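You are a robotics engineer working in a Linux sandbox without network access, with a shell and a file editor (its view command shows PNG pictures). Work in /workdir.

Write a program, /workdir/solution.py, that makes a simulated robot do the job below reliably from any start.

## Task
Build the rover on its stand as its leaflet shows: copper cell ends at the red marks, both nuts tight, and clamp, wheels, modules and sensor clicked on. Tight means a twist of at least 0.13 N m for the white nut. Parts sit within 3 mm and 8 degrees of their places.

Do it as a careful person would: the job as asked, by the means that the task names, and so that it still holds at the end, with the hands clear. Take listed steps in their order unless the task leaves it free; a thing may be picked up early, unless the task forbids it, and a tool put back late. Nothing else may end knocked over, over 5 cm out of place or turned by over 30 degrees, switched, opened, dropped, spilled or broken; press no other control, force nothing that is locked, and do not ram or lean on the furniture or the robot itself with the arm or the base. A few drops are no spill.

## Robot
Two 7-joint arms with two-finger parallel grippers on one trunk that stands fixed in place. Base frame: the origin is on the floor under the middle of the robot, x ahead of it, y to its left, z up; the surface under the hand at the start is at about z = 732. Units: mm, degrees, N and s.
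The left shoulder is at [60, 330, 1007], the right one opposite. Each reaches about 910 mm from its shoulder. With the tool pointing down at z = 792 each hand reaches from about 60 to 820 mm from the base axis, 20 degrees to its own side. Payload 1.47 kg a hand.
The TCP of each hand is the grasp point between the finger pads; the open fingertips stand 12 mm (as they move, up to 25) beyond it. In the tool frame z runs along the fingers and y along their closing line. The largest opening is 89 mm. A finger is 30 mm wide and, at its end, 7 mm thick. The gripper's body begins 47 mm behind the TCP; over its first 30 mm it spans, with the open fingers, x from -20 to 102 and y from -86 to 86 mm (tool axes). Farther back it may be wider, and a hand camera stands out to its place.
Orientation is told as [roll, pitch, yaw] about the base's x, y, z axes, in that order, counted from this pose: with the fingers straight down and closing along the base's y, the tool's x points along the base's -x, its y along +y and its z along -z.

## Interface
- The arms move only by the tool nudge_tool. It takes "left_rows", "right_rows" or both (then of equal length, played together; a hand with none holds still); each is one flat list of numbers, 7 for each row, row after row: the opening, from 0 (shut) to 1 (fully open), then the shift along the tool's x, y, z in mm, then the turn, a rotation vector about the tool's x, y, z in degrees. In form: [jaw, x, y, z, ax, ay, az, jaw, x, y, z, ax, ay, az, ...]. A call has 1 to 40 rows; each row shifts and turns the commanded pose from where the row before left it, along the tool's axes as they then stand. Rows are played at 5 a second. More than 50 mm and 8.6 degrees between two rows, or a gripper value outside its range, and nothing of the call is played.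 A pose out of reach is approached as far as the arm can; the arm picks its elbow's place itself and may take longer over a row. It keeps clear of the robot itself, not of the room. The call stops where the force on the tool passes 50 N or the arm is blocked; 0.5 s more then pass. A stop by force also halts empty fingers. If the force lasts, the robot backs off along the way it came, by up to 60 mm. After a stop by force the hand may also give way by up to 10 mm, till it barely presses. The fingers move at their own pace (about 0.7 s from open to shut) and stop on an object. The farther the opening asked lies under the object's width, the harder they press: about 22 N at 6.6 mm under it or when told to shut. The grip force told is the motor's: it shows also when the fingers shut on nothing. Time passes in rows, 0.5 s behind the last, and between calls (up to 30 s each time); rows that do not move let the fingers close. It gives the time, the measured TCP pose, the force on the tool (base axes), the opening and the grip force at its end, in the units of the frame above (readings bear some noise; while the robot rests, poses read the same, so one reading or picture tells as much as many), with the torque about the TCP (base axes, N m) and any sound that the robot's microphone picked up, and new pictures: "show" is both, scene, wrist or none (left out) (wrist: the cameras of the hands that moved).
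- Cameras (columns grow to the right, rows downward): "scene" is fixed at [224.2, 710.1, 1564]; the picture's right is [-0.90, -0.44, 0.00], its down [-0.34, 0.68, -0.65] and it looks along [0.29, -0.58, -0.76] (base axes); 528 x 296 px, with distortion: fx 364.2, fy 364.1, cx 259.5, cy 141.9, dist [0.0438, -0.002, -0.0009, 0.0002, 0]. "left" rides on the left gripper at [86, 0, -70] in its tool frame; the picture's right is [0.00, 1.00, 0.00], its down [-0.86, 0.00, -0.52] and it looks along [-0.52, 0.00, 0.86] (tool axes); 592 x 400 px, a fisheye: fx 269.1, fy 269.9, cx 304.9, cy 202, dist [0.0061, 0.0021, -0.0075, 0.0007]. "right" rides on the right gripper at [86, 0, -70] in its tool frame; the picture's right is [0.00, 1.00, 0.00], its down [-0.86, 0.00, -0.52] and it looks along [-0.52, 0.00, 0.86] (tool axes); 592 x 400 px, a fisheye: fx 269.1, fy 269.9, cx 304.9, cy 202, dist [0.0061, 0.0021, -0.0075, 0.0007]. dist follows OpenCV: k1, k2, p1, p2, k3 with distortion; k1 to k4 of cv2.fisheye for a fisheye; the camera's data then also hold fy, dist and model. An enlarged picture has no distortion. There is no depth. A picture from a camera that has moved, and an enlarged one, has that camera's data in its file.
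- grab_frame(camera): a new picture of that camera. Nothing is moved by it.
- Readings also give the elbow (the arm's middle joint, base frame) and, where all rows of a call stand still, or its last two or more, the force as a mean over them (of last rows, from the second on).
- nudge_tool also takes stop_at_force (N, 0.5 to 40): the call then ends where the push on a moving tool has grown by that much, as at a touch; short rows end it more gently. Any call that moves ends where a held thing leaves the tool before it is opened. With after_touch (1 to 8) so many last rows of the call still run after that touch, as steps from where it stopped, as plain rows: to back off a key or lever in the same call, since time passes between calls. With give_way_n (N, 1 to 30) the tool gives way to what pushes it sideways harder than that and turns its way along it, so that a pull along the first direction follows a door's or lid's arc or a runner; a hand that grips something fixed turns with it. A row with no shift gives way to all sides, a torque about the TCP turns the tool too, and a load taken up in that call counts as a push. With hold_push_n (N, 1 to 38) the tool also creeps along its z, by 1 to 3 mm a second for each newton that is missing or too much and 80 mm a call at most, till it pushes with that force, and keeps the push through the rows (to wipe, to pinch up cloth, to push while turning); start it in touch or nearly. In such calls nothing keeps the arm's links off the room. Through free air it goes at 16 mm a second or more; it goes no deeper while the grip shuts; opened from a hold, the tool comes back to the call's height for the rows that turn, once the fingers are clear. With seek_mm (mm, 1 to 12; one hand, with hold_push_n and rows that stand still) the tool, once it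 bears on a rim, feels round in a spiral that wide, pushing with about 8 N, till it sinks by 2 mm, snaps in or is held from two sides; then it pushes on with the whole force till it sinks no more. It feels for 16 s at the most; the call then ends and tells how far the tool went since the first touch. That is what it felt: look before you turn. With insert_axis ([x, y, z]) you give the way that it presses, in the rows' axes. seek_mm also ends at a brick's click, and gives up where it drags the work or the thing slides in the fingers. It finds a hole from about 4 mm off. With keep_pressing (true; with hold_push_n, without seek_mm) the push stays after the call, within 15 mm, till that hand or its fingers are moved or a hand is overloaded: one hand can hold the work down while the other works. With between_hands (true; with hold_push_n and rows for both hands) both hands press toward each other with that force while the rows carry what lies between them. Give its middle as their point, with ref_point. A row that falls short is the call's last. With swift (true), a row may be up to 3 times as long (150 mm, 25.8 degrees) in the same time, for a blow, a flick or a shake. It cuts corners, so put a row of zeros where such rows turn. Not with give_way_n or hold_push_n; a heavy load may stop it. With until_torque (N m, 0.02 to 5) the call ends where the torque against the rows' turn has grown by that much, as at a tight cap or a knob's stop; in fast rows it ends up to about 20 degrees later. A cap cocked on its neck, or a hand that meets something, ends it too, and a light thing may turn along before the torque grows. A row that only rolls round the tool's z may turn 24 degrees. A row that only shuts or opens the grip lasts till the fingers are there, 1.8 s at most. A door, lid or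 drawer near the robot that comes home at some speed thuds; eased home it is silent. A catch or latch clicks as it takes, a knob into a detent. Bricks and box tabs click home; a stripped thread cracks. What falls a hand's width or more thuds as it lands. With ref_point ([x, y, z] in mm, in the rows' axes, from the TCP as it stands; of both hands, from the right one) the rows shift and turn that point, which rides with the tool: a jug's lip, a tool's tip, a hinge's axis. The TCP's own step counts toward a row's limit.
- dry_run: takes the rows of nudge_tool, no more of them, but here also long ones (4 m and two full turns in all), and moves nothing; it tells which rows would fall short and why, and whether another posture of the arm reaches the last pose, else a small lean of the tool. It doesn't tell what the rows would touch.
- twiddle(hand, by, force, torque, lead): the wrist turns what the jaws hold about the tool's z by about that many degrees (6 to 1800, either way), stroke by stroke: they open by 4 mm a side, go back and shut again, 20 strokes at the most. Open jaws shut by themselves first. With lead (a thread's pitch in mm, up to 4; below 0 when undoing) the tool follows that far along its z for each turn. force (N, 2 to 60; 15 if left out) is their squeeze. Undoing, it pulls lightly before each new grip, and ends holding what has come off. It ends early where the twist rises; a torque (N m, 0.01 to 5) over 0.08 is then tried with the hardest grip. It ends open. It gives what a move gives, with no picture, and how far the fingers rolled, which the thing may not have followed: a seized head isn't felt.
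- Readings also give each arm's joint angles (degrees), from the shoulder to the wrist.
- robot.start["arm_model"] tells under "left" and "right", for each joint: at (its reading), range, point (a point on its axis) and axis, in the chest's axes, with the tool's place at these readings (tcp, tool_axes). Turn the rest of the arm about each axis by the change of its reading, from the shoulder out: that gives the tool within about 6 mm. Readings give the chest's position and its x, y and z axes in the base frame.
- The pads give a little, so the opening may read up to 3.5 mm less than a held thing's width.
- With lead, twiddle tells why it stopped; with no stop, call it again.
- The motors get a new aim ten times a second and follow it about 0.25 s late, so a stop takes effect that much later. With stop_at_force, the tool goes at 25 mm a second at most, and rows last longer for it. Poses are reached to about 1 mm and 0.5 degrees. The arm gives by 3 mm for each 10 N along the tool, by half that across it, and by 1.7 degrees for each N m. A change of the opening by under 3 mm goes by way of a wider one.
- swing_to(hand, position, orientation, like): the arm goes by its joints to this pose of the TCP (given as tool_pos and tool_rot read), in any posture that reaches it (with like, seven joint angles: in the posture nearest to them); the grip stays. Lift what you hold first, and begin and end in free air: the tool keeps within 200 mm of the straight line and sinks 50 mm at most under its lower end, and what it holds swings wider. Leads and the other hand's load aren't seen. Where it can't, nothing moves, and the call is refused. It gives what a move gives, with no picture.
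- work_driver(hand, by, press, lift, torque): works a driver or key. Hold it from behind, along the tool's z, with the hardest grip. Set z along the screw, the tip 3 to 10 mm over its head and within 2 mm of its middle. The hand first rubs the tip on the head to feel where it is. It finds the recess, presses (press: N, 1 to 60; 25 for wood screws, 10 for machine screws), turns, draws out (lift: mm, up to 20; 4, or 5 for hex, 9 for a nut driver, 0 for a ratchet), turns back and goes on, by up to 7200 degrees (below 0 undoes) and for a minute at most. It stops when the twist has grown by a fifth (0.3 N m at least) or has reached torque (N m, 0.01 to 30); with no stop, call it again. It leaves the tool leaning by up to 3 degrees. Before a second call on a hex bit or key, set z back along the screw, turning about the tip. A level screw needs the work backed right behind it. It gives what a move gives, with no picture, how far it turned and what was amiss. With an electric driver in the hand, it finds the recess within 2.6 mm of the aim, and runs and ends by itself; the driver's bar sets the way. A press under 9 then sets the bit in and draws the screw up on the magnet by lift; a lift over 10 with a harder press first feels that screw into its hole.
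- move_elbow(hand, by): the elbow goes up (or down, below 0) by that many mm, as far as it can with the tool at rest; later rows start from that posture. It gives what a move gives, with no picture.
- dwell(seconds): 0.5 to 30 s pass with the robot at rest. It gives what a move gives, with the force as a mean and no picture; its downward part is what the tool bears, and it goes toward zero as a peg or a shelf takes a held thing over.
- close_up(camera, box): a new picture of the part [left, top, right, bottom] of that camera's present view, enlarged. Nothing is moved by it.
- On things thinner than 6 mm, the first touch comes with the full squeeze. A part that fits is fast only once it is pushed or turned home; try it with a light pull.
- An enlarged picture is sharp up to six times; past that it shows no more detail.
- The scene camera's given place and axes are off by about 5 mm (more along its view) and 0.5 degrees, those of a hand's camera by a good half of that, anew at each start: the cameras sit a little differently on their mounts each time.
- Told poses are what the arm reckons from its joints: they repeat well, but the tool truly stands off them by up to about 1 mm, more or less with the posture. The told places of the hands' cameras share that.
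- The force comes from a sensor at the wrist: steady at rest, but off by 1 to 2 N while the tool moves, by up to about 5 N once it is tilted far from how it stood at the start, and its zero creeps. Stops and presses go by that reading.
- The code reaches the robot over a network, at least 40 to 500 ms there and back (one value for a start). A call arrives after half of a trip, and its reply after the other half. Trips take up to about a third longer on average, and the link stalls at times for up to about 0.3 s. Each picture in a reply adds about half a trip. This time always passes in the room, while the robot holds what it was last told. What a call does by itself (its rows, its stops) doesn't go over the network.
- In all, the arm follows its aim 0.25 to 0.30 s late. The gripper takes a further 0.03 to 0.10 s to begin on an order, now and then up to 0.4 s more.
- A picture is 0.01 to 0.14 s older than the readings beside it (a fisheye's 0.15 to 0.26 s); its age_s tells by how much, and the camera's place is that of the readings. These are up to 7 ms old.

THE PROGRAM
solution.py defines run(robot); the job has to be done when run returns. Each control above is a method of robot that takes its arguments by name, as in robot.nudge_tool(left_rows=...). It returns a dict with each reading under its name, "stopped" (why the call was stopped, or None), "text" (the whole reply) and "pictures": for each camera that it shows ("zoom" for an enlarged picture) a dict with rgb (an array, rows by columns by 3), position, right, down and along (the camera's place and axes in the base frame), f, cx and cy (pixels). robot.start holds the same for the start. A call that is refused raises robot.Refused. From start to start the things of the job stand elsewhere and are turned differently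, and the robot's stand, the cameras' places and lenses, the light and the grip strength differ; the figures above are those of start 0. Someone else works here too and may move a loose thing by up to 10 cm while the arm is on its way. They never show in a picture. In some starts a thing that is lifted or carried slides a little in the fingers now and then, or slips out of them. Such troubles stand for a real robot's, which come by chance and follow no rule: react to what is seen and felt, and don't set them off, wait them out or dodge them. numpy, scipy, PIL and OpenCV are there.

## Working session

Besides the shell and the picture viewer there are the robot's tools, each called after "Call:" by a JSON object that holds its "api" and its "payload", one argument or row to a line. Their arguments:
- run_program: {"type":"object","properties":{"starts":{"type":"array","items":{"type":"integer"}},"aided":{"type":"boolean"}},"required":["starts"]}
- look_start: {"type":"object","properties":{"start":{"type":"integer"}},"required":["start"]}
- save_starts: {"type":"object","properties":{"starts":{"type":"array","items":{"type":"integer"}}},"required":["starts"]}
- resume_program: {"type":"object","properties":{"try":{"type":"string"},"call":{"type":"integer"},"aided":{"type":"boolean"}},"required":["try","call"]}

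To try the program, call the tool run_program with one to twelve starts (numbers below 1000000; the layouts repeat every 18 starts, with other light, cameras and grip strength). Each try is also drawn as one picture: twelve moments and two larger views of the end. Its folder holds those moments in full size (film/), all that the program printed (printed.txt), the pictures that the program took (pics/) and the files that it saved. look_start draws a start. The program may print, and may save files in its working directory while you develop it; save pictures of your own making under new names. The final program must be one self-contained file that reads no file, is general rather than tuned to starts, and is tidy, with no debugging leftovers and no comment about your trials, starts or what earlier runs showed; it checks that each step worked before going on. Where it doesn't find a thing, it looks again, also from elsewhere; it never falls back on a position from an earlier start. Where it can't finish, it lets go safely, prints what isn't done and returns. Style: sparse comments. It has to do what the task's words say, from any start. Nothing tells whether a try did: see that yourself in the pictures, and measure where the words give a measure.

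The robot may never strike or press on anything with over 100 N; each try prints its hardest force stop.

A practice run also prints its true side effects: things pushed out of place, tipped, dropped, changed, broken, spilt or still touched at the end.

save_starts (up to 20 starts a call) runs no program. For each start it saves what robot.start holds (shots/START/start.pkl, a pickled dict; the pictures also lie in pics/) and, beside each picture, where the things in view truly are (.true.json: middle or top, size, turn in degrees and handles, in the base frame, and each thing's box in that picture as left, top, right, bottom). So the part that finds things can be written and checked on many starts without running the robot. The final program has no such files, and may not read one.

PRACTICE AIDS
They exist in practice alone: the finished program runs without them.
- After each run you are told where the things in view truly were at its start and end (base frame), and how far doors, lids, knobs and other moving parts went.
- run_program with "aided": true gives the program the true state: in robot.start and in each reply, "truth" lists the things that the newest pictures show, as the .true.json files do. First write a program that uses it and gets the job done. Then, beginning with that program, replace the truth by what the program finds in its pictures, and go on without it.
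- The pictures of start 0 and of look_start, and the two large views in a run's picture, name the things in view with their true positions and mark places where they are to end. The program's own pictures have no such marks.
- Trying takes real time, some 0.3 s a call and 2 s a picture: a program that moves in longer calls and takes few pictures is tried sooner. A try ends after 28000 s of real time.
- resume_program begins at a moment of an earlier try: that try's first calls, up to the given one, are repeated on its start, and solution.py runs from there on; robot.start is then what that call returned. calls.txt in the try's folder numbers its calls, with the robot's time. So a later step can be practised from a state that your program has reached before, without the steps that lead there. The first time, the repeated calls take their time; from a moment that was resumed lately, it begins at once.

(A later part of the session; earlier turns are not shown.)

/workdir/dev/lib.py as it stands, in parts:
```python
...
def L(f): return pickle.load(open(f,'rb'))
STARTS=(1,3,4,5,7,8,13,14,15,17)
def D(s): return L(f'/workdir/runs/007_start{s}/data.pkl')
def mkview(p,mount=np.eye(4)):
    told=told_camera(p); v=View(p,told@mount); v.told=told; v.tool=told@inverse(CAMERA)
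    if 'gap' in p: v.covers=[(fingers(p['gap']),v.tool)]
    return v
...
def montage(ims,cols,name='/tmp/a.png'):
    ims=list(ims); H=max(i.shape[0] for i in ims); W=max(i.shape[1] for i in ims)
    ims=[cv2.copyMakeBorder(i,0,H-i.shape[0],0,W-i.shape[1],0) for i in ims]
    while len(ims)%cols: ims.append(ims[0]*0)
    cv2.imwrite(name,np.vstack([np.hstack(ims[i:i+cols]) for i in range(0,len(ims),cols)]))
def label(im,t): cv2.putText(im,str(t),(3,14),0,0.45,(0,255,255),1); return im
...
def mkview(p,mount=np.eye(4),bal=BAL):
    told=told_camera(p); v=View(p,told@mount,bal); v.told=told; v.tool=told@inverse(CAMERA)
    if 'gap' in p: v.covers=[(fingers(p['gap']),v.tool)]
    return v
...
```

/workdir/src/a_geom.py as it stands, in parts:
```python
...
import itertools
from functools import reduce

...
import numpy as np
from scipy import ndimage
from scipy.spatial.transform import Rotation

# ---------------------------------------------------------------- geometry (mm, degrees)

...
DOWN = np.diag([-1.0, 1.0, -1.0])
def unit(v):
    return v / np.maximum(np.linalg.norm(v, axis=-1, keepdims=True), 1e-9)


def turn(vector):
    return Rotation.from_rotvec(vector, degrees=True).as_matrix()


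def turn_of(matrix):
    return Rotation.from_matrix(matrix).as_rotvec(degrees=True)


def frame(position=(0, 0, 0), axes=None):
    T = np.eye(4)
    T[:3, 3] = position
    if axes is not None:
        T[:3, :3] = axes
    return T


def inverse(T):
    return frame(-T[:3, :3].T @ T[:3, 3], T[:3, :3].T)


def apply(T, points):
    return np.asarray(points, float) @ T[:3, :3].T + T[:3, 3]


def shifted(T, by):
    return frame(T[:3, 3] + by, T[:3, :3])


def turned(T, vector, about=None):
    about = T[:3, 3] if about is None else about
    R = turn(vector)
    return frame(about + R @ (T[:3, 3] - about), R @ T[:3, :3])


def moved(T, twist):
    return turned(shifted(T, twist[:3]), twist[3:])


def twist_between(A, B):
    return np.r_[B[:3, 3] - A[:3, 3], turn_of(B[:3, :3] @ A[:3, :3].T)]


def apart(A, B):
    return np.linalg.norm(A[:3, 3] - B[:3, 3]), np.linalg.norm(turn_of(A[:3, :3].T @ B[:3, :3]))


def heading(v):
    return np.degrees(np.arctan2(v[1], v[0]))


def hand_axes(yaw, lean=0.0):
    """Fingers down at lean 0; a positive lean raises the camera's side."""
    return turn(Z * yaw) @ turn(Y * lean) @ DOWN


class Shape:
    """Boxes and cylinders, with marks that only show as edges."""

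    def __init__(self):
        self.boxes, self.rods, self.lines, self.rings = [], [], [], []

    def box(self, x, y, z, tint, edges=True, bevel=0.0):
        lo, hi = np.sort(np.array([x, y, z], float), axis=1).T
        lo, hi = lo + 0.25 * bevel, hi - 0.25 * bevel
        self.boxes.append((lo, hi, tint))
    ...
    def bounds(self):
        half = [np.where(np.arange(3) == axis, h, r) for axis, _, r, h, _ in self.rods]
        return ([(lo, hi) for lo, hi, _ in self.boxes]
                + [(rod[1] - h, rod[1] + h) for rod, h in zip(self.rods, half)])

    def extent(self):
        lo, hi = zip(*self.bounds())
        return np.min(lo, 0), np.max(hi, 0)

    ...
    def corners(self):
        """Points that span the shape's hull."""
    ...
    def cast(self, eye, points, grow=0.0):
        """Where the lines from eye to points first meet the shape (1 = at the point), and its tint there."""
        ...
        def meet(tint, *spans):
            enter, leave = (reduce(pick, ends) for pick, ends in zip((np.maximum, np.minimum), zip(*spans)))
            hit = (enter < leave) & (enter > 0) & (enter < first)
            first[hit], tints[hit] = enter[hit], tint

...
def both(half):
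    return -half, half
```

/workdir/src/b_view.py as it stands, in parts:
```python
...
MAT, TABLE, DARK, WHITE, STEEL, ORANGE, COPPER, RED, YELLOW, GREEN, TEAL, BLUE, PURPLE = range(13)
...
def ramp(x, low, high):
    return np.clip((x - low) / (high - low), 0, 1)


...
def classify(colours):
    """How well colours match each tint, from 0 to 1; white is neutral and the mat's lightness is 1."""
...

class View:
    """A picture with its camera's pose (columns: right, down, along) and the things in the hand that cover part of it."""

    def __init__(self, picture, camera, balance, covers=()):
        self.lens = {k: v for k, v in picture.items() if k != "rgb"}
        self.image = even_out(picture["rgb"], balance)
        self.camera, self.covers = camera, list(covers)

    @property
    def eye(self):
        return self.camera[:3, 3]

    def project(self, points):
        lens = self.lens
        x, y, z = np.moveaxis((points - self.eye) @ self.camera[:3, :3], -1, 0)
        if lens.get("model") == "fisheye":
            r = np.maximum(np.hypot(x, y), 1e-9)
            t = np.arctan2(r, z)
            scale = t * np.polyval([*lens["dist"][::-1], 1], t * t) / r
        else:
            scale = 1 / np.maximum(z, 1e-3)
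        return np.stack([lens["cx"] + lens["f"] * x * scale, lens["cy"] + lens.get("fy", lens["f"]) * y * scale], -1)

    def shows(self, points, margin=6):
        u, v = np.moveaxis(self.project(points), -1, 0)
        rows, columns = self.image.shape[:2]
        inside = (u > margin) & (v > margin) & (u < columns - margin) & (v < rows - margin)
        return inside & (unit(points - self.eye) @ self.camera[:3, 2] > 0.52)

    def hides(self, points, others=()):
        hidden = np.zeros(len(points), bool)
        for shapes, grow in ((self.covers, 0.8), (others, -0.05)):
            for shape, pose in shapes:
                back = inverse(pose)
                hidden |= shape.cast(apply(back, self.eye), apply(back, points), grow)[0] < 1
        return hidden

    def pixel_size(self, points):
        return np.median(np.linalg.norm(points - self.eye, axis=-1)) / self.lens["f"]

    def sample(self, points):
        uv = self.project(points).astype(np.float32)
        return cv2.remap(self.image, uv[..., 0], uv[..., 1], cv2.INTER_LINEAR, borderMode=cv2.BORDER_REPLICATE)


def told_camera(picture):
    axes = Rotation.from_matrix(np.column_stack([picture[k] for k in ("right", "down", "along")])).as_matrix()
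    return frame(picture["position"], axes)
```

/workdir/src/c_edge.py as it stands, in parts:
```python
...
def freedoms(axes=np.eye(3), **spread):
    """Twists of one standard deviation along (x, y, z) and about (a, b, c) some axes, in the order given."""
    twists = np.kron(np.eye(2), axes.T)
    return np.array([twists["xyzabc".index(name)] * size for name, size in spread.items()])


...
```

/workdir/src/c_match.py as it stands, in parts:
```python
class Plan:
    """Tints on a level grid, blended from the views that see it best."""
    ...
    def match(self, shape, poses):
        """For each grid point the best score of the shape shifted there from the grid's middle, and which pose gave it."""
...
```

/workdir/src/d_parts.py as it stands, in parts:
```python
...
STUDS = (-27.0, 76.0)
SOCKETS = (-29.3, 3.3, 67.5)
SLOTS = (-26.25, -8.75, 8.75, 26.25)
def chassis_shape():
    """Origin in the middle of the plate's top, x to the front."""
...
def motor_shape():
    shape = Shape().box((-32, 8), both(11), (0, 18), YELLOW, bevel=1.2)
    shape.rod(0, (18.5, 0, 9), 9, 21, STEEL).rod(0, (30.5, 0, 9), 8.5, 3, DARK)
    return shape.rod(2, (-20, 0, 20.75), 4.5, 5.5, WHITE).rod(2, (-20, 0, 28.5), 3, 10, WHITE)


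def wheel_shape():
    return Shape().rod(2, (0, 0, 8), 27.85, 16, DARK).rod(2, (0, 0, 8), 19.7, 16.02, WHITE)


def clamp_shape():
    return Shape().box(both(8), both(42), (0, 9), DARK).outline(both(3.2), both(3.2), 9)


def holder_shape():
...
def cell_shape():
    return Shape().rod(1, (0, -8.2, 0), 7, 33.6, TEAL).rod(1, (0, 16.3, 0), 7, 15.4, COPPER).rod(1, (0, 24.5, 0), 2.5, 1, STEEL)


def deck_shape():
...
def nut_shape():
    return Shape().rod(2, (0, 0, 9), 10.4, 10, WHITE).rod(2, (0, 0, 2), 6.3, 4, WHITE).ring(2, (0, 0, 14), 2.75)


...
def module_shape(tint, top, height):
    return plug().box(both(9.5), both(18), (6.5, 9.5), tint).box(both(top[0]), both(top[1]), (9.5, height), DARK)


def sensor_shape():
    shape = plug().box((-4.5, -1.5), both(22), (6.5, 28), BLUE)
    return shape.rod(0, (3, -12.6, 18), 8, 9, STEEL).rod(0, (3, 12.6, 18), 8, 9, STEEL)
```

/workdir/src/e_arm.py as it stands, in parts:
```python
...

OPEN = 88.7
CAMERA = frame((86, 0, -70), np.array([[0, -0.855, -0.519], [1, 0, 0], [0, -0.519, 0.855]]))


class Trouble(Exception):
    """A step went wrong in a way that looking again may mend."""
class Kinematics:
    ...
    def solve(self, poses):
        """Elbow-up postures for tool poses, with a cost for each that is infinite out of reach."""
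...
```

```bash
cd /workdir && cat > src/f_hand.py <<'EOF'


def tip_depth(gap):
    """How far the fingertips stand beyond the TCP at an opening."""
    return np.sqrt(52.5 ** 2 - (gap / 2 - 10) ** 2) - 27.7


def fingers(gap):
    shape, tip, g = Shape(), tip_depth(gap), gap / 2
    for s in (-1, 1):
        shape.box(both(15), (s * g, s * (g + 6.7)), (tip - 38, tip), DARK)
        shape.box(both(8), (s * (g + 6), s * (g + 13.2)), (tip - 40, tip - 8), DARK)
        shape.box(both(12.5), (s * (g + 2), s * (g + 20)), (-75, tip - 39), DARK)
        shape.box(both(8), (s * (g + 15), s * (g + 34)), (-80, tip - 50), DARK)
        shape.box(both(6), (s * (g + 25), s * (g + 52 - 0.11 * gap)), (-90, tip - 60), DARK)
    return shape.box((-22, 27), both(52), (-110, -45), DARK)


@lru_cache(None)
def hand_points(gap):
    """Points on the fingertips and on the rest of the hand, in the tool's frame."""
    boxes = fingers(gap).bounds()
    body = Shape().box((73, 109), both(20), (-98, -62), DARK).box((27, 80), both(15), (-125, -90), DARK)
    body.box((-55, -30), both(14), (-115, -80), DARK).box(both(38), both(42), (-290, -125), DARK)
    return surface(boxes[0:2] + boxes[5:7], 5.0), surface(boxes[2:5] + boxes[7:] + body.bounds(), 14.0)


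class Link:
    """The robot and its latest readings."""

    def __init__(self, robot):
        self.robot, self.readings = robot, dict(robot.start)

    def call(self, control, **arguments):
        try:
            reply = getattr(self.robot, control)(**arguments)
        except self.robot.Refused as refusal:
            raise Trouble(f"{control} was refused: {refusal}") from refusal
        if "time_s" in reply:
            self.readings = reply
        return reply


class Hand:
    """An arm with its gripper and camera. aim is the pose that it was last told to hold."""

    def __init__(self, link, name, side):
        self.link, self.name, self.side = link, name, side
        start = link.readings
        chest = frame(start["chest position"], np.array(start["chest axes"]).T)
        self.arm = Kinematics(start["arm_model"][name], chest)
        self.lens = {k: v for k, v in start["pictures"][name].items() if k != "rgb"}
        self.size = np.array(start["pictures"][name]["rgb"].shape[1::-1])
        self.aim, self.opening = self.pose, OPEN
        self.mount, self.balance, self.chassis = np.eye(4), np.float32([1.04, 1, 0.92]), None

    def reading(self, what):
        return np.array(self.link.readings[f"{self.name}_{what}"], float)

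    @property
    def pose(self):
        return frame(self.reading("tool_pos"), Rotation.from_euler("xyz", self.reading("tool_rot"), degrees=True).as_matrix() @ DOWN)

    @property
    def gap(self):
        return float(self.reading("finger_gap"))

    def rows(self, path, step):
        rows, here = [], self.aim
        for goal in path:
            shift, swing = goal[:3, 3] - here[:3, 3], turn_of(here[:3, :3].T @ goal[:3, :3])
            n = int(max(1, np.ceil(np.linalg.norm(shift) / step), np.ceil(np.linalg.norm(swing) / 8.0)))
            rows += [[*((here[:3, :3] @ turn(swing * k / n)).T @ shift / n), *(swing / n)] for k in range(n)]
            here = goal
        return rows

    def play(self, rows, **options):
        jaw = float(np.clip(self.opening / OPEN, 0, 1))
        for k in range(0, len(rows), 40):
            flat = [float(v) for row in rows[k:k + 40] for v in (jaw, *row)]
            reply = self.link.call("nudge_tool", **{self.name + "_rows": flat}, **options)
            if reply["stopped"]:
                break
        if reply["stopped"] or "hold_push_n" in options or "give_way_n" in options:
            self.aim = self.pose
        return reply

    def move(self, *path, step=40.0, **options):
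        reply = self.play(self.rows(path, step) + [STILL], **options)
        if not reply["stopped"]:
            self.aim = path[-1]
        return reply

    def reach(self, *path, step=40.0):
        """A move through free air that has to arrive."""
        for _ in range(2):
            stopped = self.move(*path, step=step)["stopped"]
            shift, swing = apart(self.pose, path[-1])
            if shift < 2.5 and swing < 1.2:
                return
            self.aim, path = self.pose, path[-1:]
            if stopped or shift > 15:
                break
        raise Trouble(f"the {self.name} hand did not arrive ({stopped})")

    def set_opening(self, opening):
        self.opening = opening
        return self.play([STILL])

    def swing(self, goal):
        angles = Rotation.from_matrix(goal[:3, :3] @ DOWN).as_euler("xyz", degrees=True)
        self.link.call("swing_to", hand=self.name, position=goal[:3, 3].tolist(), orientation=angles.tolist(), like=self.arm.solve(goal)[0][0].tolist())
        self.aim = goal if apart(goal, self.pose)[0] < 2.5 else self.pose

    def sweep(self, start, goal):
        """Poses from start to goal, turning the way round that the wrist allows."""
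        def bearing(T):
            return heading(T[:3, 3] - 247 * T[:3, 2] - self.arm.shoulder)

        (yaw, tilt), (end_yaw, end_tilt) = split_yaw(start), split_yaw(goal)
        roll = self.arm.solve(goal)[0][0, 6] - self.reading("joint angles")[6] + bearing(goal) - bearing(start)
        by = (end_yaw - yaw - roll + 180) % 360 - 180 + roll
        n = int(max(np.linalg.norm(goal[:3, 3] - start[:3, 3]) / 38, np.hypot(by, np.linalg.norm(end_tilt - tilt)) / 7.5)) + 1
        return [frame(start[:3, 3] + s * (goal - start)[:3, 3], turn(Z * (yaw + s * by)) @ turn(tilt + s * (end_tilt - tilt)) @ DOWN)
                for s in np.linspace(0, 1, n + 1)]

    def view(self, picture):
        told = told_camera(picture)
        view = View(picture, told @ self.mount, self.balance)
        view.told, view.tool = told, told @ inverse(CAMERA)
        view.covers = [(fingers(self.gap), view.tool)]
        return view

    def look(self, points=None):
        """The whole picture, or an enlargement that takes in the points."""
        if points is None:
            return self.view(self.link.call("grab_frame", camera=self.name)["pictures"][self.name])
        uv = project(self.lens, self.pose @ CAMERA @ self.mount, np.array(points, float))
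        half = np.clip(np.ptp(uv, axis=0).max() / 2 + 4, 42, 160)
        u, v = np.clip((uv.min(0) + uv.max(0)) / 2, half, self.size - 1 - half)
        box = [int(round(c)) for c in (u - half, v - half, u + half, v + half)]
        return self.view(self.link.call("close_up", camera=self.name, box=box)["pictures"]["zoom"])

    def command(self, view, goal):
        """What to tell the arm so that the tool, placed as in the view, comes to the goal."""
        return moved(self.aim, twist_between(view.tool, goal))


def sighting(target, yaw, lean, distance):
    """A tool pose whose camera looks at the target from a distance."""
    axes = hand_axes(yaw, lean)
    return frame(target - distance * axes @ CAMERA[:3, 2] - axes @ CAMERA[:3, 3], axes)


def backed(tool, by):
    return shifted(tool, -by * tool[:3, 2])
EOF
python - <<'EOF'
s=open('src/a_geom.py').read()
s=s.replace('from functools import reduce','from functools import lru_cache, reduce')
s=s.replace('''class Shape:
''','''def split_yaw(tool):
    """A tool's orientation as a yaw after a tilt."""
    _, _, z, w = Rotation.from_matrix(tool[:3, :3] @ DOWN).as_quat()
    yaw = 2 * np.degrees(np.arctan2(z, w))
    return yaw, turn_of(turn(-Z * yaw) @ tool[:3, :3] @ DOWN)


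def angle(u, v):
    return np.degrees(np.arccos(np.clip(u @ v, -1, 1)))


def onto(u, v):
    """The smallest turn that takes one direction to another."""
    axis = np.cross(u, v)
    if np.linalg.norm(axis) < 1e-6:
        axis = np.cross(u, np.eye(3)[np.argmin(np.abs(u))])
    return turn(unit(axis) * angle(u, v))


def surface(boxes, spacing):
    points = []
    for lo, hi in boxes:
        grid = np.stack(np.meshgrid(*[np.linspace(a, b, int((b - a) / spacing + 0.8) + 1) for a, b in zip(lo, hi)]), -1).reshape(-1, 3)
        points.append(grid[((grid == lo) | (grid == hi)).any(1)])
    return np.vstack(points)


class Shape:
''')
open('src/a_geom.py','w').write(s)
s=open('src/b_view.py').read()
a=s.index('    def project(self'); b=s.index('    def shows')
s=s[:a]+'''    def project(self, points):
        return project(self.lens, self.camera, points)

'''+s[b:]
s=s.replace('''class View:''','''def project(lens, camera, points):
    x, y, z = np.moveaxis((points - camera[:3, 3]) @ camera[:3, :3], -1, 0)
    if lens.get("model") == "fisheye":
        r = np.maximum(np.hypot(x, y), 1e-9)
        t = np.arctan2(r, z)
        scale = t * np.polyval([*lens["dist"][::-1], 1], t * t) / r
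    else:
        scale = 1 / np.maximum(z, 1e-3)
    return np.stack([lens["cx"] + lens["f"] * x * scale, lens["cy"] + lens.get("fy", lens["f"]) * y * scale], -1)


class View:''')
open('src/b_view.py','w').write(s)
s=open('src/e_arm.py').read()
s=s.replace('OPEN = 88.7\n','OPEN = 88.7\nSTILL = [0.0] * 6\n')
open('src/e_arm.py','w').write(s)
s=open('src/a_geom.py').read()
s=s.replace('from scipy import ndimage\n','from scipy import ndimage\nfrom scipy.optimize import least_squares\nfrom scipy.spatial import ConvexHull\n')
open('src/a_geom.py','w').write(s)
EOF
cat >> src/d_parts.py <<'EOF'


class Kind:
    """A sort of part. pinches are ways to hold it: closing axis, width, middle and half size of the faces that the pads meet."""

    def __init__(self, name, shape, count, pinches, spin=None, twins=1, rest=0.0):
        self.name, self.shape, self.count, self.spin, self.rest = name, shape, count, spin, rest
        self.pinches = [(axis, width, np.array(middle, float), np.array(half, float)) for axis, width, middle, half in pinches]
        self.corners = shape.corners()
        self.middle = np.mean(shape.extent(), axis=0)
        self.radius = np.linalg.norm(self.corners - self.middle, axis=1).max()
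        self.points = surface(shape.bounds(), 6.0)
        axis, twins = (Z, twins) if spin is None else (spin, 24)
        self.twins = [frame(axes=turn(axis * 360 * k / twins)) for k in range(twins)]

    def resting(self, axes, spot):
        """The pose with these axes that has the part's middle over a spot and its lowest point on it."""
        position = spot - axes @ self.middle
        position[2] = spot[2] - (self.corners @ axes[2]).min()
        return frame(position, axes)

    def upright(self, pose):
        """The same pose, spun about the part's own axis to a standard angle if it is round."""
        if self.spin is None or abs(pose[2, :3] @ self.spin) > 0.7:
            return pose
        mark, up = np.roll(self.spin, 1), pose[2, :3]
        return pose @ frame(axes=turn(self.spin * np.degrees(np.arctan2(up @ np.cross(self.spin, mark), up @ mark))))


CHASSIS = chassis_shape()
MODULE_PINCHES = [(Y, 36, (0, 0, 8), (9, 0, 1.5)), (X, 19, (0, 0, 8), (0, 15, 1.5))]
DECK = Kind("deck", deck_shape(), 1, [(X, 14.1, (3.3, 0, 8), (0, 15, 2.7)), (Y, 56, (3, 0, 1.5), (15, 0, 1.5))], rest=8)
WHEEL = Kind("wheel", wheel_shape(), 2, [(Y, 55.7, (0, 0, 8), (2, 0, 8))], spin=Z)
MOTOR = Kind("motor", motor_shape(), 2, [(X, 64, (0, 0, 9), (0, 7, 7)), (Y, 22, (-4, 0, 9), (10, 0, 8)), (Z, 18, (4, 0, 9), (8, 9, 0))])
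HOLDER = Kind("holder", holder_shape(), 1, [(Y, 58, (0, 0, 7), (15, 0, 7)), (X, 73, (0, 0, 6), (0, 15, 5))], twins=2)
CELL = Kind("cell", cell_shape(), 4, [(Y, 50, (0, 0, 0), (5, 0, 5))], spin=Y, rest=3)
DRIVER = Kind("driver", module_shape(RED, (6.8, 8), 20), 1, MODULE_PINCHES, twins=2)
CONTROLLER = Kind("controller", module_shape(GREEN, (5, 15), 14), 1, MODULE_PINCHES, twins=2)
NUT = Kind("nut", nut_shape(), 2, [(Y, 20.8, (0, 0, 9), (2, 0, 5))], spin=Z)
SENSOR = Kind("sensor", sensor_shape(), 1, [(Y, 44, (-3, 0, 17), (1.5, 0, 10)), (X, 12, (1.5, 0, 18), (0, 15, 7))])
CLAMP = Kind("clamp", clamp_shape(), 1, [(X, 16, (0, 0, 4.5), (0, 15, 4.5)), (Y, 84, (0, 0, 4.5), (8, 0, 4.5))], twins=2)
KINDS = [DECK, WHEEL, MOTOR, HOLDER, CELL, DRIVER, CONTROLLER, NUT, SENSOR, CLAMP]


class Part:
    """pose is in the base frame while the part is loose; fitted is its pose on the chassis once it is in place."""

    def __init__(self, kind, pose):
        self.kind, self.pose, self.fitted = kind, pose, None

    @property
    def middle(self):
        return apply(self.pose, self.kind.middle)


class Job:
    """A part's seat on the chassis or on an earlier part, and the grips that can bring it there.

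    grips: fingertip place and camera heading in the base's frame, width, leans and a handicap.
    way: the direction in which the part goes on; depth: how far it travels from first touch to its seat."""

    def __init__(self, name, kind, seat, grips, depth, base=None, way=-Z, clicks=False, drop=0.0):
        self.name, self.kind, self.seat, self.depth, self.base = name, kind, seat, depth, base
        self.way, self.clicks, self.drop, self.part = way, clicks, drop, None
        self.grips = []
        for tip, yaw, width, leans, handicap in grips:
            for side, lean in itertools.product((0, 180), leans):
                axes = hand_axes(yaw + side, lean)
                tool = frame(np.array(tip) + Z * 15 * np.sin(np.radians(abs(lean))) - axes[:, 2] * tip_depth(width), axes)
                self.grips.append((inverse(seat) @ tool, width, handicap + abs(lean) / 20))


def leaflet():
    jobs, level, leaning = [], (0,), (0, -12, 12)
    for side, name in ((1, "left"), (-1, "right")):
        seat = frame((-51, side * 24, 11), turn(X * -90 * side))
        jobs.append(Job(name + " motor", MOTOR, seat, [((-48, side * 33, 9), 0, 18, leaning, 0), ((-51, side * 33, 8.5), 90, 64, level, 1)], 6))
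    jobs.append(Job("clamp", CLAMP, frame((-51, 0, 22)), [((-51, 12, 24), 90, 16, level, 0)], 9, clicks=True))
    for side, name in ((1, "left"), (-1, "right")):
        seat = frame((-71, side * 47.5, 11), turn(X * -90 * side))
        jobs.append(Job(name + " wheel", WHEEL, seat, [((-71, side * 62, 4), 90, 55.7, level, 0)], 10, way=-side * Y, clicks=True))
    holder = Job("holder", HOLDER, frame((25, 0, 0)), [((25, 0, 6.5), 0, 58, leaning, 0)], 4)
    cells = [Job(f"cell {k + 1}", CELL, frame((x, 0, 10), turn(Z * 180 * k)), [((x, 0, 11.5), 0, 50, level, 0)], 11.5, holder, drop=5)
             for k, x in enumerate(SLOTS)]
    deck = Job("deck", DECK, frame((37, 0, 24)), [((40.3, 0, 28.3), 90, 14.1, leaning, 0), ((40, 0, 22), 0, 56, leaning, 1)], 11)
    nuts = [Job(name + " nut", NUT, frame((x, 0, 27)), [((x, 0, 35.7), yaw, 20.8, level, 0) for yaw in (0, 90)], 8)
            for name, x in zip(("rear", "front"), STUDS)]
    modules = [Job(kind.name, kind, frame((x, 0, 4.2)), [((x + dx, 0, z), 0, width, leaning, 0)], 6.5, deck, clicks=True)
               for kind, x, dx, z, width in zip((DRIVER, CONTROLLER, SENSOR), SOCKETS, (0, 0, -1), (7.7, 7.7, 14), (36, 36, 44))]
    return jobs + [holder, *cells, deck, *nuts, *modules]
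EOF
cat > src/g_room.py <<'EOF'


# ---------------------------------------------------------------- what stands on the table

def convex(mask):
    hull = cv2.convexHull(cv2.findNonZero(np.uint8(mask)))
    return cv2.fillConvexPoly(np.zeros(mask.shape, np.uint8), hull, 1) > 0


def largest(mask):
    labels, _ = ndimage.label(ndimage.binary_opening(mask, iterations=2))
    return labels == np.argmax(np.bincount(labels.ravel())[1:]) + 1


class Room:
    """The table round the chassis: where the mat is bare, and how high the things off the mat may stand."""

    STEP = 2.0

    def __init__(self, views, centre):
        plan = Plan(views, centre, (400, 520), self.STEP)
        self.points, self.floor = plan.points, centre[2]
        self.mat = convex(largest(plan.tints[MAT] > 0.5))
        self.table = convex(largest(plan.tints[TABLE] > 0.5))
        self.bare = ndimage.binary_closing(plan.tints[MAT] > 0.5)
        standing = self.table & ~ndimage.binary_erosion(self.mat, iterations=2) & plan.seen
        self.heights = np.zeros(self.mat.shape, np.float32)
        for height in (0, 10, 20, 35, 50, 70, 90, 120, 150, 200, 260):
            for view in views:
                points = self.points[standing] + Z * height
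                if len(points):
                    seen = view.shows(points) & ~view.hides(points)
                    rows = np.resize(points, (len(points) // 1000 + 1, 1000, 3))
                    standing[standing] = ~(seen & (classify(view.sample(rows))[TABLE].ravel()[:len(points)] > 0.5))
            standing = ndimage.binary_opening(standing, np.ones((3, 3)))
            self.heights[standing] = 1.25 * height + 10

    def cells(self, points):
        index = np.rint((points[..., :2] - self.points[0, 0, :2]) / self.STEP).astype(int)
        return tuple(np.clip(index[..., k], 0, self.mat.shape[k] - 1) for k in (0, 1))

    def draw(self, shape, pose):
        """The grid window under a shape, and the shape's height in it."""
        window = tuple(slice(max(i.min() - 6, 0), i.max() + 7) for i in self.cells(apply(pose, shape.corners())))
        points, back = self.points[window].reshape(-1, 3), inverse(pose)
        first = shape.cast(apply(back, points + 400 * Z), apply(back, points), 0.5)[0]
        return window, np.maximum(400 * (1 - first), 0).reshape(self.mat[window].shape)

    def forget(self, shape, pose):
        """Takes a known thing out of what was seen, so that it counts no more once it has been moved."""
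        window, heights = self.draw(shape, pose)
        under = ndimage.binary_dilation(heights > 0, iterations=4)
        self.heights[window][under] = 0
        if self.bare[window][~under].mean() > 0.8:
            self.bare[window] |= under & self.mat[window]


class Obstacles:
    """Height maps of the room and some shapes, widened by a tight, a near and a far margin."""

    def __init__(self, room, things):
        self.room, heights = room, room.heights.copy()
        for shape, pose in things:
            window, top = room.draw(shape, pose)
            heights[window] = np.maximum(heights[window], top)
        rough = np.maximum(heights, np.float32(room.mat & ~room.bare) * 9)
        self.tight, self.near, self.far = (room.floor + cv2.dilate(source, cv2.getStructuringElement(cv2.MORPH_ELLIPSE, (n, n)))
                                           for source, n in ((heights, 3), (rough, 7), (rough, 17)))

    def gaps(self, poses, points, *maps):
        poses = np.float32(poses).reshape(-1, 4, 4)
        placed = np.float32(points) @ poses[:, :3, :3].transpose(0, 2, 1) + poses[:, None, :3, 3]
        cells = self.room.cells(placed)
        return [(placed[..., 2] - heights[cells]).min(1) for heights in maps]

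    def cost(self, poses, gap):
        """How cramped the hand is at each pose; infinite where it would touch."""
        tips, body = hand_points(round(gap))
        tight, near = self.gaps(poses, tips, self.tight, self.near)
        close, far = self.gaps(poses, body, self.near, self.far)
        return np.where((tight > 0.3) & (close > 3), ramp(near, 0.3, -3) + 1.5 * ramp(far, 15, -5), np.inf)

    def clear(self, poses, gap, load):
        return self.gaps(poses, np.vstack([*hand_points(round(gap)), load]), self.far)[0].min() > 10
EOF
cat > dev/t8.py <<'EOF'
exec(open('/workdir/dev/lib.py').read())
M=L('dev/mounts.pkl'); B=L('dev/balances.pkl'); ims=[]
for s in (1,3,13,17):
    d=D(s); C=M[s,'left'][1]; t0=time.time()
    vs=[mkview(d[f'survey_{h}{k}'],M[s,h][0],B[s,h]) for h in ('left','right') for k in range(4)]
    r=Room(vs,C[:3,3]-Z*26); print(time.time()-t0)
    im=cv2.applyColorMap(np.uint8(np.clip(r.heights,0,255)),cv2.COLORMAP_JET); im[r.heights==0]=0; im[(r.heights==0)&r.table]=(60,80,110); im[(r.heights==0)&r.mat]=(30,30,30); im[(r.heights==0)&r.bare]=(130,130,130)
    ims.append(cv2.resize(im[::-1,::-1],None,fx=1.3,fy=1.3,interpolation=0))
montage(ims,2)
EOF
python dev/t8.py
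```

```text
1.1702969074249268
1.093433141708374
1.0858407020568848
1.0979723930358887
```

View /tmp/a.png

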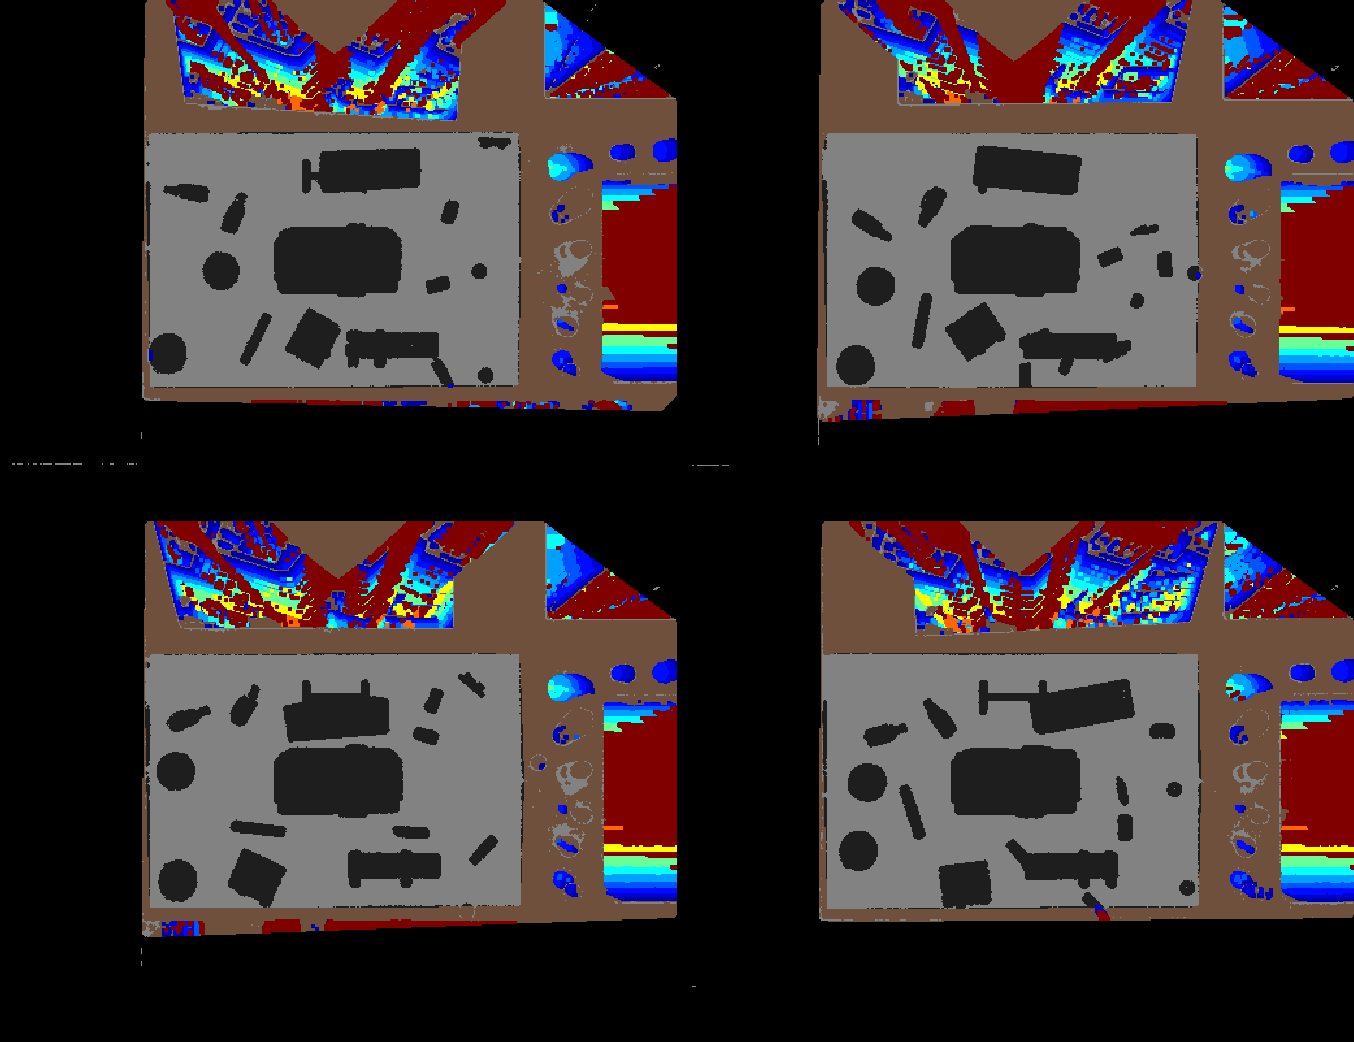

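```bash
cd /workdir && cat > dev/t9.py <<'EOF'
exec(open('/workdir/dev/lib.py').read())
M=L('dev/mounts.pkl'); B=L('dev/balances.pkl'); ims=[]
for s in (1,13):
    d=D(s); C=M[s,'right'][1][:3,3]
    for k in (2,3):
        v=mkview(d[f'survey_right{k}'],M[s,'right'][0],B[s,'right'])
        xs,zs=np.meshgrid(np.arange(-220,200,.6),np.arange(150,-20,-.6))
        P=np.stack([C[0]+xs,xs*0+C[1]-362,732+zs],-1)
        im=np.uint8(np.clip(v.sample(P)[...,::-1]*140,0,255)).copy()
        for z in range(0,150,20): r=int((150-z)/.6); cv2.line(im,(0,r),(700,r),(0,255,255),1); cv2.putText(im,str(z),(0,r),0,.4,(0,0,255))
        ims.append(im)
montage(ims,2)
EOF
python dev/t9.py
```

```text
(no output)
```

View /tmp/a.png

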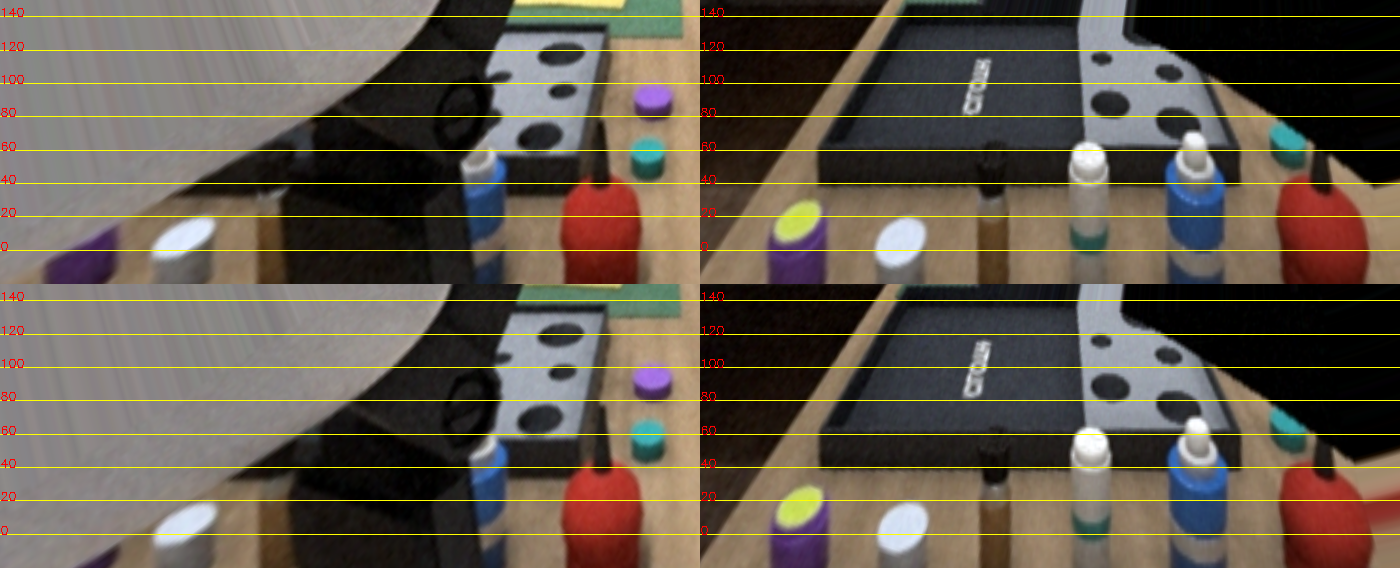

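```bash
cd /workdir && python - <<'EOF'
s=open('src/g_room.py').read()
a=s.index('    def __init__(self, views, centre)'); b=s.index('    def cells')
s=s[:a]+'''    def __init__(self, plan):
        self.points, self.floor = plan.points, plan.points[0, 0, 2]
        self.mat = convex(largest(plan.tints[MAT] > 0.5))
        self.bare = ndimage.binary_closing(plan.tints[MAT] > 0.5) & self.mat
        top = plan.tints[TABLE] > 0.5
        rows, columns = (np.flatnonzero(top.mean(axis) > 0.15) for axis in (1, 0))
        self.table = np.zeros_like(top)
        self.table[rows[0]:rows[-1], columns[0]:columns[-1]] = True
        wood = top & (plan.tints[MAT] < 0.5)
        foreign = ndimage.binary_erosion(self.table, iterations=5) & ~wood & ~ndimage.binary_dilation(self.mat, iterations=2)
        foreign = ndimage.binary_opening(foreign, iterations=2)
        behind = self.points[..., 0] > self.points[self.mat][:, 0].max() + 10
        slope = 15 + 1.9 * self.STEP * ndimage.distance_transform_edt(ndimage.binary_closing(foreign, iterations=3))
        self.heights = np.float32(np.where(behind, slope, 95) * foreign)

'''+s[b:]
s=s.replace('''how high the things off the mat may stand."""''','''how high the things off the mat may stand.

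    Behind the mat they lean back like the leaflet; beside it they count as tall as a bottle."""''')
s=s.replace('''        if self.bare[window][~under].mean() > 0.8:
            self.bare[window] |= under & self.mat[window]''','''        if bare:
            self.bare[window] |= under & self.mat[window]''').replace('def forget(self, shape, pose):','def forget(self, shape, pose, bare):').replace('heights > 0, iterations=4','heights > 0, iterations=5')
s=s.replace('max(i.min() - 6, 0), i.max() + 7','max(i.min() - 7, 0), i.max() + 8')
open('src/g_room.py','w').write(s)
EOF
cat > src/h_eyes.py <<'EOF'


# ---------------------------------------------------------------- finding things

def fit_chassis(view, pose, rough):
    if rough:
        pose = Fit(CHASSIS, pose, [view], freedoms(x=4, y=4, c=0.7, z=4, a=1, b=1)).pose
    return Fit(CHASSIS, pose, [view], freedoms(view.camera[:3, :3], x=0.7, y=0.7, z=3 if rough else 1, a=1, b=1, c=1))


def calibrate(hand, views, pose):
    """Finds how the camera sits on the hand, and where the chassis is by this arm's reckoning."""
    for rough in (True, False):
        fits = [fit_chassis(view, pose, rough) for view in views]
        seen = [(view.told, inverse(view.camera) @ fit.pose,
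                 np.linalg.cholesky(np.linalg.inv(np.linalg.inv(fit.information + 1e-6 * np.eye(6)) + np.diag([0.09] * 3 + [0.004] * 3))).T)
                for view, fit in zip(views, fits) if fit.quality > 0.42]
        if len(seen) < 3:
            raise Trouble(f"the {hand.name} camera did not make out the chassis")

        def misfit(x):
            mount, chassis = frame(x[:3], turn(x[3:6])), moved(pose, x[6:])
            return np.concatenate([weight @ twist_between(chassis, told @ mount @ found) for told, found, weight in seen]
                                  + [x[:6] / (3, 3, 5, 0.4, 0.4, 0.4)])

        x = least_squares(misfit, np.zeros(12), loss="soft_l1").x
        hand.mount, pose = frame(x[:3], turn(x[3:6])), moved(pose, x[6:])
        for view in views:
            view.camera = view.told @ hand.mount
    hand.chassis = pose


def balance_on_mat(hand, view, chassis):
    a = np.radians(np.arange(0, 360, 2))
    ring = apply(chassis, np.stack(np.broadcast_arrays(np.outer([120, 130, 140, 150], np.cos(a)), np.outer([75, 85, 95, 105], np.sin(a)), -STAND), -1))
    colours = view.sample(ring)[view.shows(ring)]
    colours = colours[classify(colours)[TABLE] > 0.3]
    if len(colours) > 40:
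        cast = np.median(colours / colours[:, 1:2], 0) / MAT_COLOUR
        hand.balance = np.float32(hand.balance * cast / cast[1])


def headings(kind, axes):
    """The turns about the vertical that have to be tried to match a part lying with these axes."""
    if kind.spin is not None and abs(axes[2] @ kind.spin) > 0.9:
        return np.zeros(1)
    full = 180 if len(kind.twins) == 2 and abs(axes[2, 2]) > 0.9 else 360
    return np.arange(0, full, np.clip(380 / kind.radius, 5, 15))


def spot_kind(plan, kind, axes, floor, count, allowed):
    """The best few places of a kind of part in a plan, with their scores."""
    middle = plan.points[len(plan.points) // 2, plan.points.shape[1] // 2]
    poses = [kind.resting(turn(Z * yaw) @ axes, np.r_[middle[:2], floor]) for yaw in headings(kind, axes)]
    scores, which = plan.match(kind.shape, poses)
    scores, found = scores * allowed, []
    for _ in range(count):
        at = np.unravel_index(scores.argmax(), scores.shape)
        found.append((float(scores[at]), shifted(poses[which[at]], plan.points[at] - middle)))
        local = apply(inverse(found[-1][1]), plan.points + (0, 0, apply(found[-1][1], kind.middle)[2] - middle[2]))
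        lo, hi = kind.shape.extent()
        scores[((local > lo - 6) & (local < hi + 6)).all(-1)] = 0
    return found


def colour_match(kind, pose, view, radius, others=(), turns=(0,)):
    """The best score of a part's colours near a pose in one view, and the pose there."""
    middle = apply(pose, kind.middle)
    plan = Plan([view], middle, 1.3 * kind.radius + radius + 8, max(0.8, kind.radius / 28, view.pixel_size(middle[None])), others)
    poses = [turned(pose, Z * by, middle) for by in turns]
    scores, which = plan.match(kind.shape, poses)
    scores[np.linalg.norm(plan.points - middle, axis=-1) > radius] = 0
    at = np.unravel_index(scores.argmax(), scores.shape)
    return scores[at], shifted(poses[which[at]], plan.points[at] - middle)


def loose_freedoms(kind, pose, view, lateral, depth, yaw, tilt):
    """Freedoms of a lying part: across the line of sight and in yaw first, then along that line and in tilt."""
    sight = unit(apply(pose, kind.middle) - view.eye)
    right = unit(np.cross(sight, view.camera[:3, 1]))
    across = freedoms(np.column_stack([right, np.cross(sight, right), sight]), x=lateral, y=lateral, z=depth)
    turns = freedoms(c=yaw, a=tilt, b=tilt)
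    if kind.spin is not None:
        axis = pose[:3, :3] @ kind.spin
        turns[:, 3:] -= np.outer(turns[:, 3:] @ axis, axis)
    return np.vstack([across[:2], turns[:1], across[2:], turns[1:]])


def fit_loose(kind, pose, view, others):
    """A lying part's pose from a close view; tilts are tried, as it may lie on something."""
    def attempt(start):
        return Fit(kind.shape, start, [view], loose_freedoms(kind, start, view, 1.2, 5, 60 / kind.radius + 1, 3), others)

    best, middle = attempt(pose), apply(pose, kind.middle)
    if best.quality < 0.55 or kind is DECK:
        for axis, by in itertools.product((pose[:3, k] for k in range(3) if abs(pose[2, k]) < 0.7), (-14, -7, 7, 14)):
            if abs(by) * np.abs(np.cross(apply(pose, kind.corners) - middle, axis)[:, 2]).max() < 650:
                best = max(best, attempt(turned(pose, axis * by, middle)), key=lambda fit: fit.quality)
    return max(best, attempt(best.pose), key=lambda fit: fit.quality)
EOF
cat > dev/t10.py <<'EOF'
exec(open('/workdir/dev/lib.py').read())
M=L('dev/mounts.pkl'); B=L('dev/balances.pkl'); P=L('dev/poses.pkl'); ims=[]; st={}; bad=[]
for s in STARTS:
    d=D(s); C=M[s,'left'][1]; t0=time.time()
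    vs=[mkview(d[f'survey_{h}{k}'],M[s,h][0],B[s,h]) for h in ('left','right') for k in range(4)]
    r=Room(Plan(vs,C[:3,3]-Z*26,(400,520),2.))
    if s in (1,13):
        im=cv2.applyColorMap(np.uint8(np.clip(r.heights,0,255)),cv2.COLORMAP_JET); im[r.heights==0]=0; im[(r.heights==0)&r.table]=(60,80,110); im[(r.heights==0)&r.mat]=(30,30,30); im[(r.heights==0)&r.bare]=(130,130,130)
        ims.append(im[::-1,::-1].copy())
    plan=Plan(vs,C[:3,3]+(0,10,-14),(250,360),2.); allowed=r.table[r.cells(plan.points)]; plan.tints*=allowed; plan.erase(CHASSIS,C); parts=[]
    for kind in KINDS:
        f=spot_kind(plan,kind,np.eye(3),r.floor+kind.rest,kind.count+1,allowed)
        for sc,T in f[:-1]: plan.erase(kind.shape,T); parts.append((kind,T,sc))
        st.setdefault(kind.name,[]).append((f[-2][0],f[-1][0]))
    t1=time.time()
    for (s2,k),(name,T0,q0) in P.items():
        if s2!=s: continue
        kind,T,sc=min((p for p in parts if p[0].name==name),key=lambda p:np.linalg.norm(p[1][:2,3]-T0[:2,3]))
        p=d[k+'_0']; v=mkview(p,M[s,p['hand']][0],B[s,p['hand']]); others=[(CHASSIS,C)]
        turns=(0,) if len(headings(kind,T[:3,:3]))==1 else np.arange(-2,3)*np.clip(190/kind.radius,2.5,7.5)
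        sc2,T2=colour_match(kind,T,v,9,others,turns); f=fit_loose(kind,T2,v,others)
        e=np.linalg.norm(apply(f.pose,kind.middle)-apply(T0,kind.middle)); ea=min(apart(f.pose@tw,T0)[1] for tw in kind.twins) if kind.spin is None else angle(f.pose[:3,:3]@kind.spin,T0[:3,:3]@kind.spin)
        st.setdefault(name+'_z',[]).append((sc2,f.quality,e,ea,apply(f.pose,kind.middle)[2]-apply(T0,kind.middle)[2]))
        if e>2 or ea>3 or f.quality<.45: print(s,k,name,'%.2f q%.2f (ref %.2f) e%.1f a%.1f'%(sc2,f.quality,q0,e,ea)); bad.append(label(draw(v,[(kind.shape,f.pose)],size=260),f'{s} {k}'))
print('time',t1-t0,time.time()-t1)
for k in KINDS:
    z=np.array(st[k.name+'_z']); a=np.array(st[k.name]); print(k.name.ljust(10),'survey min %.2f false max %.2f'%(a[:,0].min(),a[:,1].max()),'| zoom score',np.percentile(z[:,0],[0,50]),'q',np.percentile(z[:,1],[0,50]),'err',np.percentile(z[:,2],[50,90]),'ang',np.percentile(z[:,3],[50,90]),'dz %.2f'%z[:,4].mean())
montage(ims,2); montage(bad[:12],6,'/tmp/b.png')
EOF
cat >> src/c_match.py <<'EOF'

    def erase(self, shape, pose):
        """Takes a known thing out, so that nothing else is found in it."""
        points, back = self.points.reshape(-1, 3), inverse(pose)
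        near = np.linalg.norm(points - pose[:3, 3], axis=1) < 130
        near[near] = shape.cast(apply(back, points[near] + 300 * Z), apply(back, points[near]), 2.0)[1] >= 0
        self.tints[:, near.reshape(self.seen.shape)] = 0
EOF
python dev/t10.py
```

```text
1 part_left4 motor 0.85 q0.56 (ref 0.49) e2.1 a1.6
1 part_right4 cell 0.78 q0.70 (ref 0.61) e2.0 a4.4
1 part_right9 sensor 0.81 q0.71 (ref 0.69) e2.6 a0.7
3 part_right0 cell 0.86 q0.73 (ref 0.52) e2.4 a1.1
3 part_right1 cell 0.90 q0.75 (ref 0.39) e2.7 a11.3
3 part_right7 sensor 0.95 q0.66 (ref 0.62) e2.9 a2.8
4 part_left3 holder 0.77 q0.32 (ref 0.58) e6.7 a80.5
4 part_left7 deck 0.81 q0.68 (ref 0.68) e2.3 a1.1
4 part_right4 sensor 0.94 q0.72 (ref 0.63) e2.1 a2.3
4 part_right5 nut 0.84 q0.87 (ref 0.79) e2.2 a1.3
5 part_left1 cell 0.97 q0.81 (ref 0.62) e1.2 a179.5
5 part_left3 clamp 0.96 q0.86 (ref 0.70) e3.1 a1.8
5 part_right0 nut 0.86 q0.87 (ref 0.81) e2.8 a0.9
5 part_right2 cell 0.82 q0.72 (ref 0.70) e2.7 a1.3
5 part_right4 nut 0.85 q0.89 (ref 0.84) e2.3 a0.8
5 part_right7 sensor 0.76 q0.50 (ref 0.66) e13.7 a179.9
7 part_left5 motor 0.89 q0.62 (ref 0.55) e2.0 a1.0
7 part_left6 deck 0.84 q0.66 (ref 0.66) e2.7 a1.6
7 part_right1 cell 0.94 q0.65 (ref 0.68) e2.0 a0.8
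7 part_right5 nut 0.85 q0.88 (ref 0.80) e3.0 a0.8
8 part_left3 clamp 0.94 q0.88 (ref 0.85) e2.7 a1.9
8 part_right0 cell 0.94 q0.71 (ref 0.55) e1.7 a179.9
8 part_right4 cell 0.90 q0.66 (ref 0.69) e2.6 a1.2
13 part_left4 deck 0.83 q0.58 (ref 0.24) e3.4 a19.5
13 part_left5 motor 0.86 q0.57 (ref 0.51) e3.7 a1.4
13 part_right0 nut 0.85 q0.87 (ref 0.75) e2.9 a1.0
13 part_right1 cell 0.86 q0.70 (ref 0.68) e2.6 a1.0
13 part_right2 cell 0.89 q0.67 (ref 0.66) e2.8 a1.1
13 part_right5 nut 0.83 q0.88 (ref 0.82) e2.2 a1.0
13 part_right6 controller 0.88 q0.84 (ref 0.79) e2.4 a0.8
13 part_right8 sensor 0.95 q0.71 (ref 0.43) e3.5 a1.8
14 part_right1 nut 0.86 q0.86 (ref 0.77) e2.5 a1.0
14 part_right3 cell 0.86 q0.66 (ref 0.67) e2.9 a1.3
14 part_right6 sensor 0.84 q0.41 (ref 0.65) e8.7 a179.8
14 part_right8 controller 0.59 q0.88 (ref 0.80) e2.6 a3.6
14 part_right9 deck 0.81 q0.60 (ref 0.58) e3.3 a2.0
15 part_left0 clamp 0.99 q0.89 (ref 0.77) e2.2 a1.9
15 part_right2 nut 0.86 q0.85 (ref 0.72) e3.3 a1.1
15 part_right4 nut 0.86 q0.87 (ref 0.67) e4.0 a1.3
15 part_right8 controller 0.49 q0.85 (ref 0.60) e4.8 a3.4
17 part_right0 cell 0.94 q0.74 (ref 0.64) e3.4 a1.6
17 part_right2 cell 0.84 q0.72 (ref 0.65) e2.2 a1.2
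17 part_right5 sensor 0.82 q0.76 (ref 0.67) e2.9 a0.3
17 part_right6 nut 0.85 q0.90 (ref 0.81) e2.7 a0.6
17 part_right8 deck 0.85 q0.69 (ref 0.53) e2.6 a1.3
time 3.920468330383301 1.9508607387542725
deck       survey min 0.78 false max 0.54 | zoom score [0.79 0.82] q [0.58 0.64] err [2.05 3.27] ang [1.43 4.04] dz -0.65
wheel      survey min 0.77 false max 0.45 | zoom score [0.85 0.95] q [0.81 0.84] err [0.59 1.03] ang [0.33 0.52] dz 0.41
motor      survey min 0.63 false max 0.61 | zoom score [0.82 0.86] q [0.53 0.59] err [1.36 2.03] ang [1.01 1.55] dz -0.68
holder     survey min 0.76 false max 0.67 | zoom score [0.77 0.92] q [0.32 0.71] err [0.46 1.45] ang [0.49 8.79] dz -0.27
cell       survey min 0.70 false max 0.61 | zoom score [0.78 0.89] q [0.64 0.72] err [1.56 2.7 ] ang [1.13 3.08] dz -0.58
driver     survey min 0.68 false max 0.46 | zoom score [0.84 0.89] q [0.74 0.78] err [0.58 1.61] ang [0.73 1.1 ] dz 0.19
controller survey min 0.50 false max 0.36 | zoom score [0.49 0.88] q [0.8  0.84] err [1.62 2.8 ] ang [0.87 3.45] dz -1.60
nut        survey min 0.89 false max 0.79 | zoom score [0.83 0.86] q [0.85 0.88] err [2.07 3.  ] ang [0.85 1.31] dz 1.91
sensor     survey min 0.67 false max 0.68 | zoom score [0.76 0.88] q [0.41 0.71] err [2.78 9.17] ang [  1.54 179.77] dz -2.69
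clamp      survey min 0.66 false max 0.78 | zoom score [0.9  0.96] q [0.73 0.88] err [1.45 2.72] ang [0.99 1.88] dz -1.31
```

```bash
cd /workdir && python -c "
import cv2,numpy as np
a=cv2.imread('/tmp/a.png');b=cv2.imread('/tmp/b.png');W=max(a.shape[1],b.shape[1])
cv2.imwrite('/tmp/c.png',np.vstack([cv2.copyMakeBorder(i,0,0,0,W-i.shape[1],0) for i in (a,b)]))"
```

```text
(no output)
```

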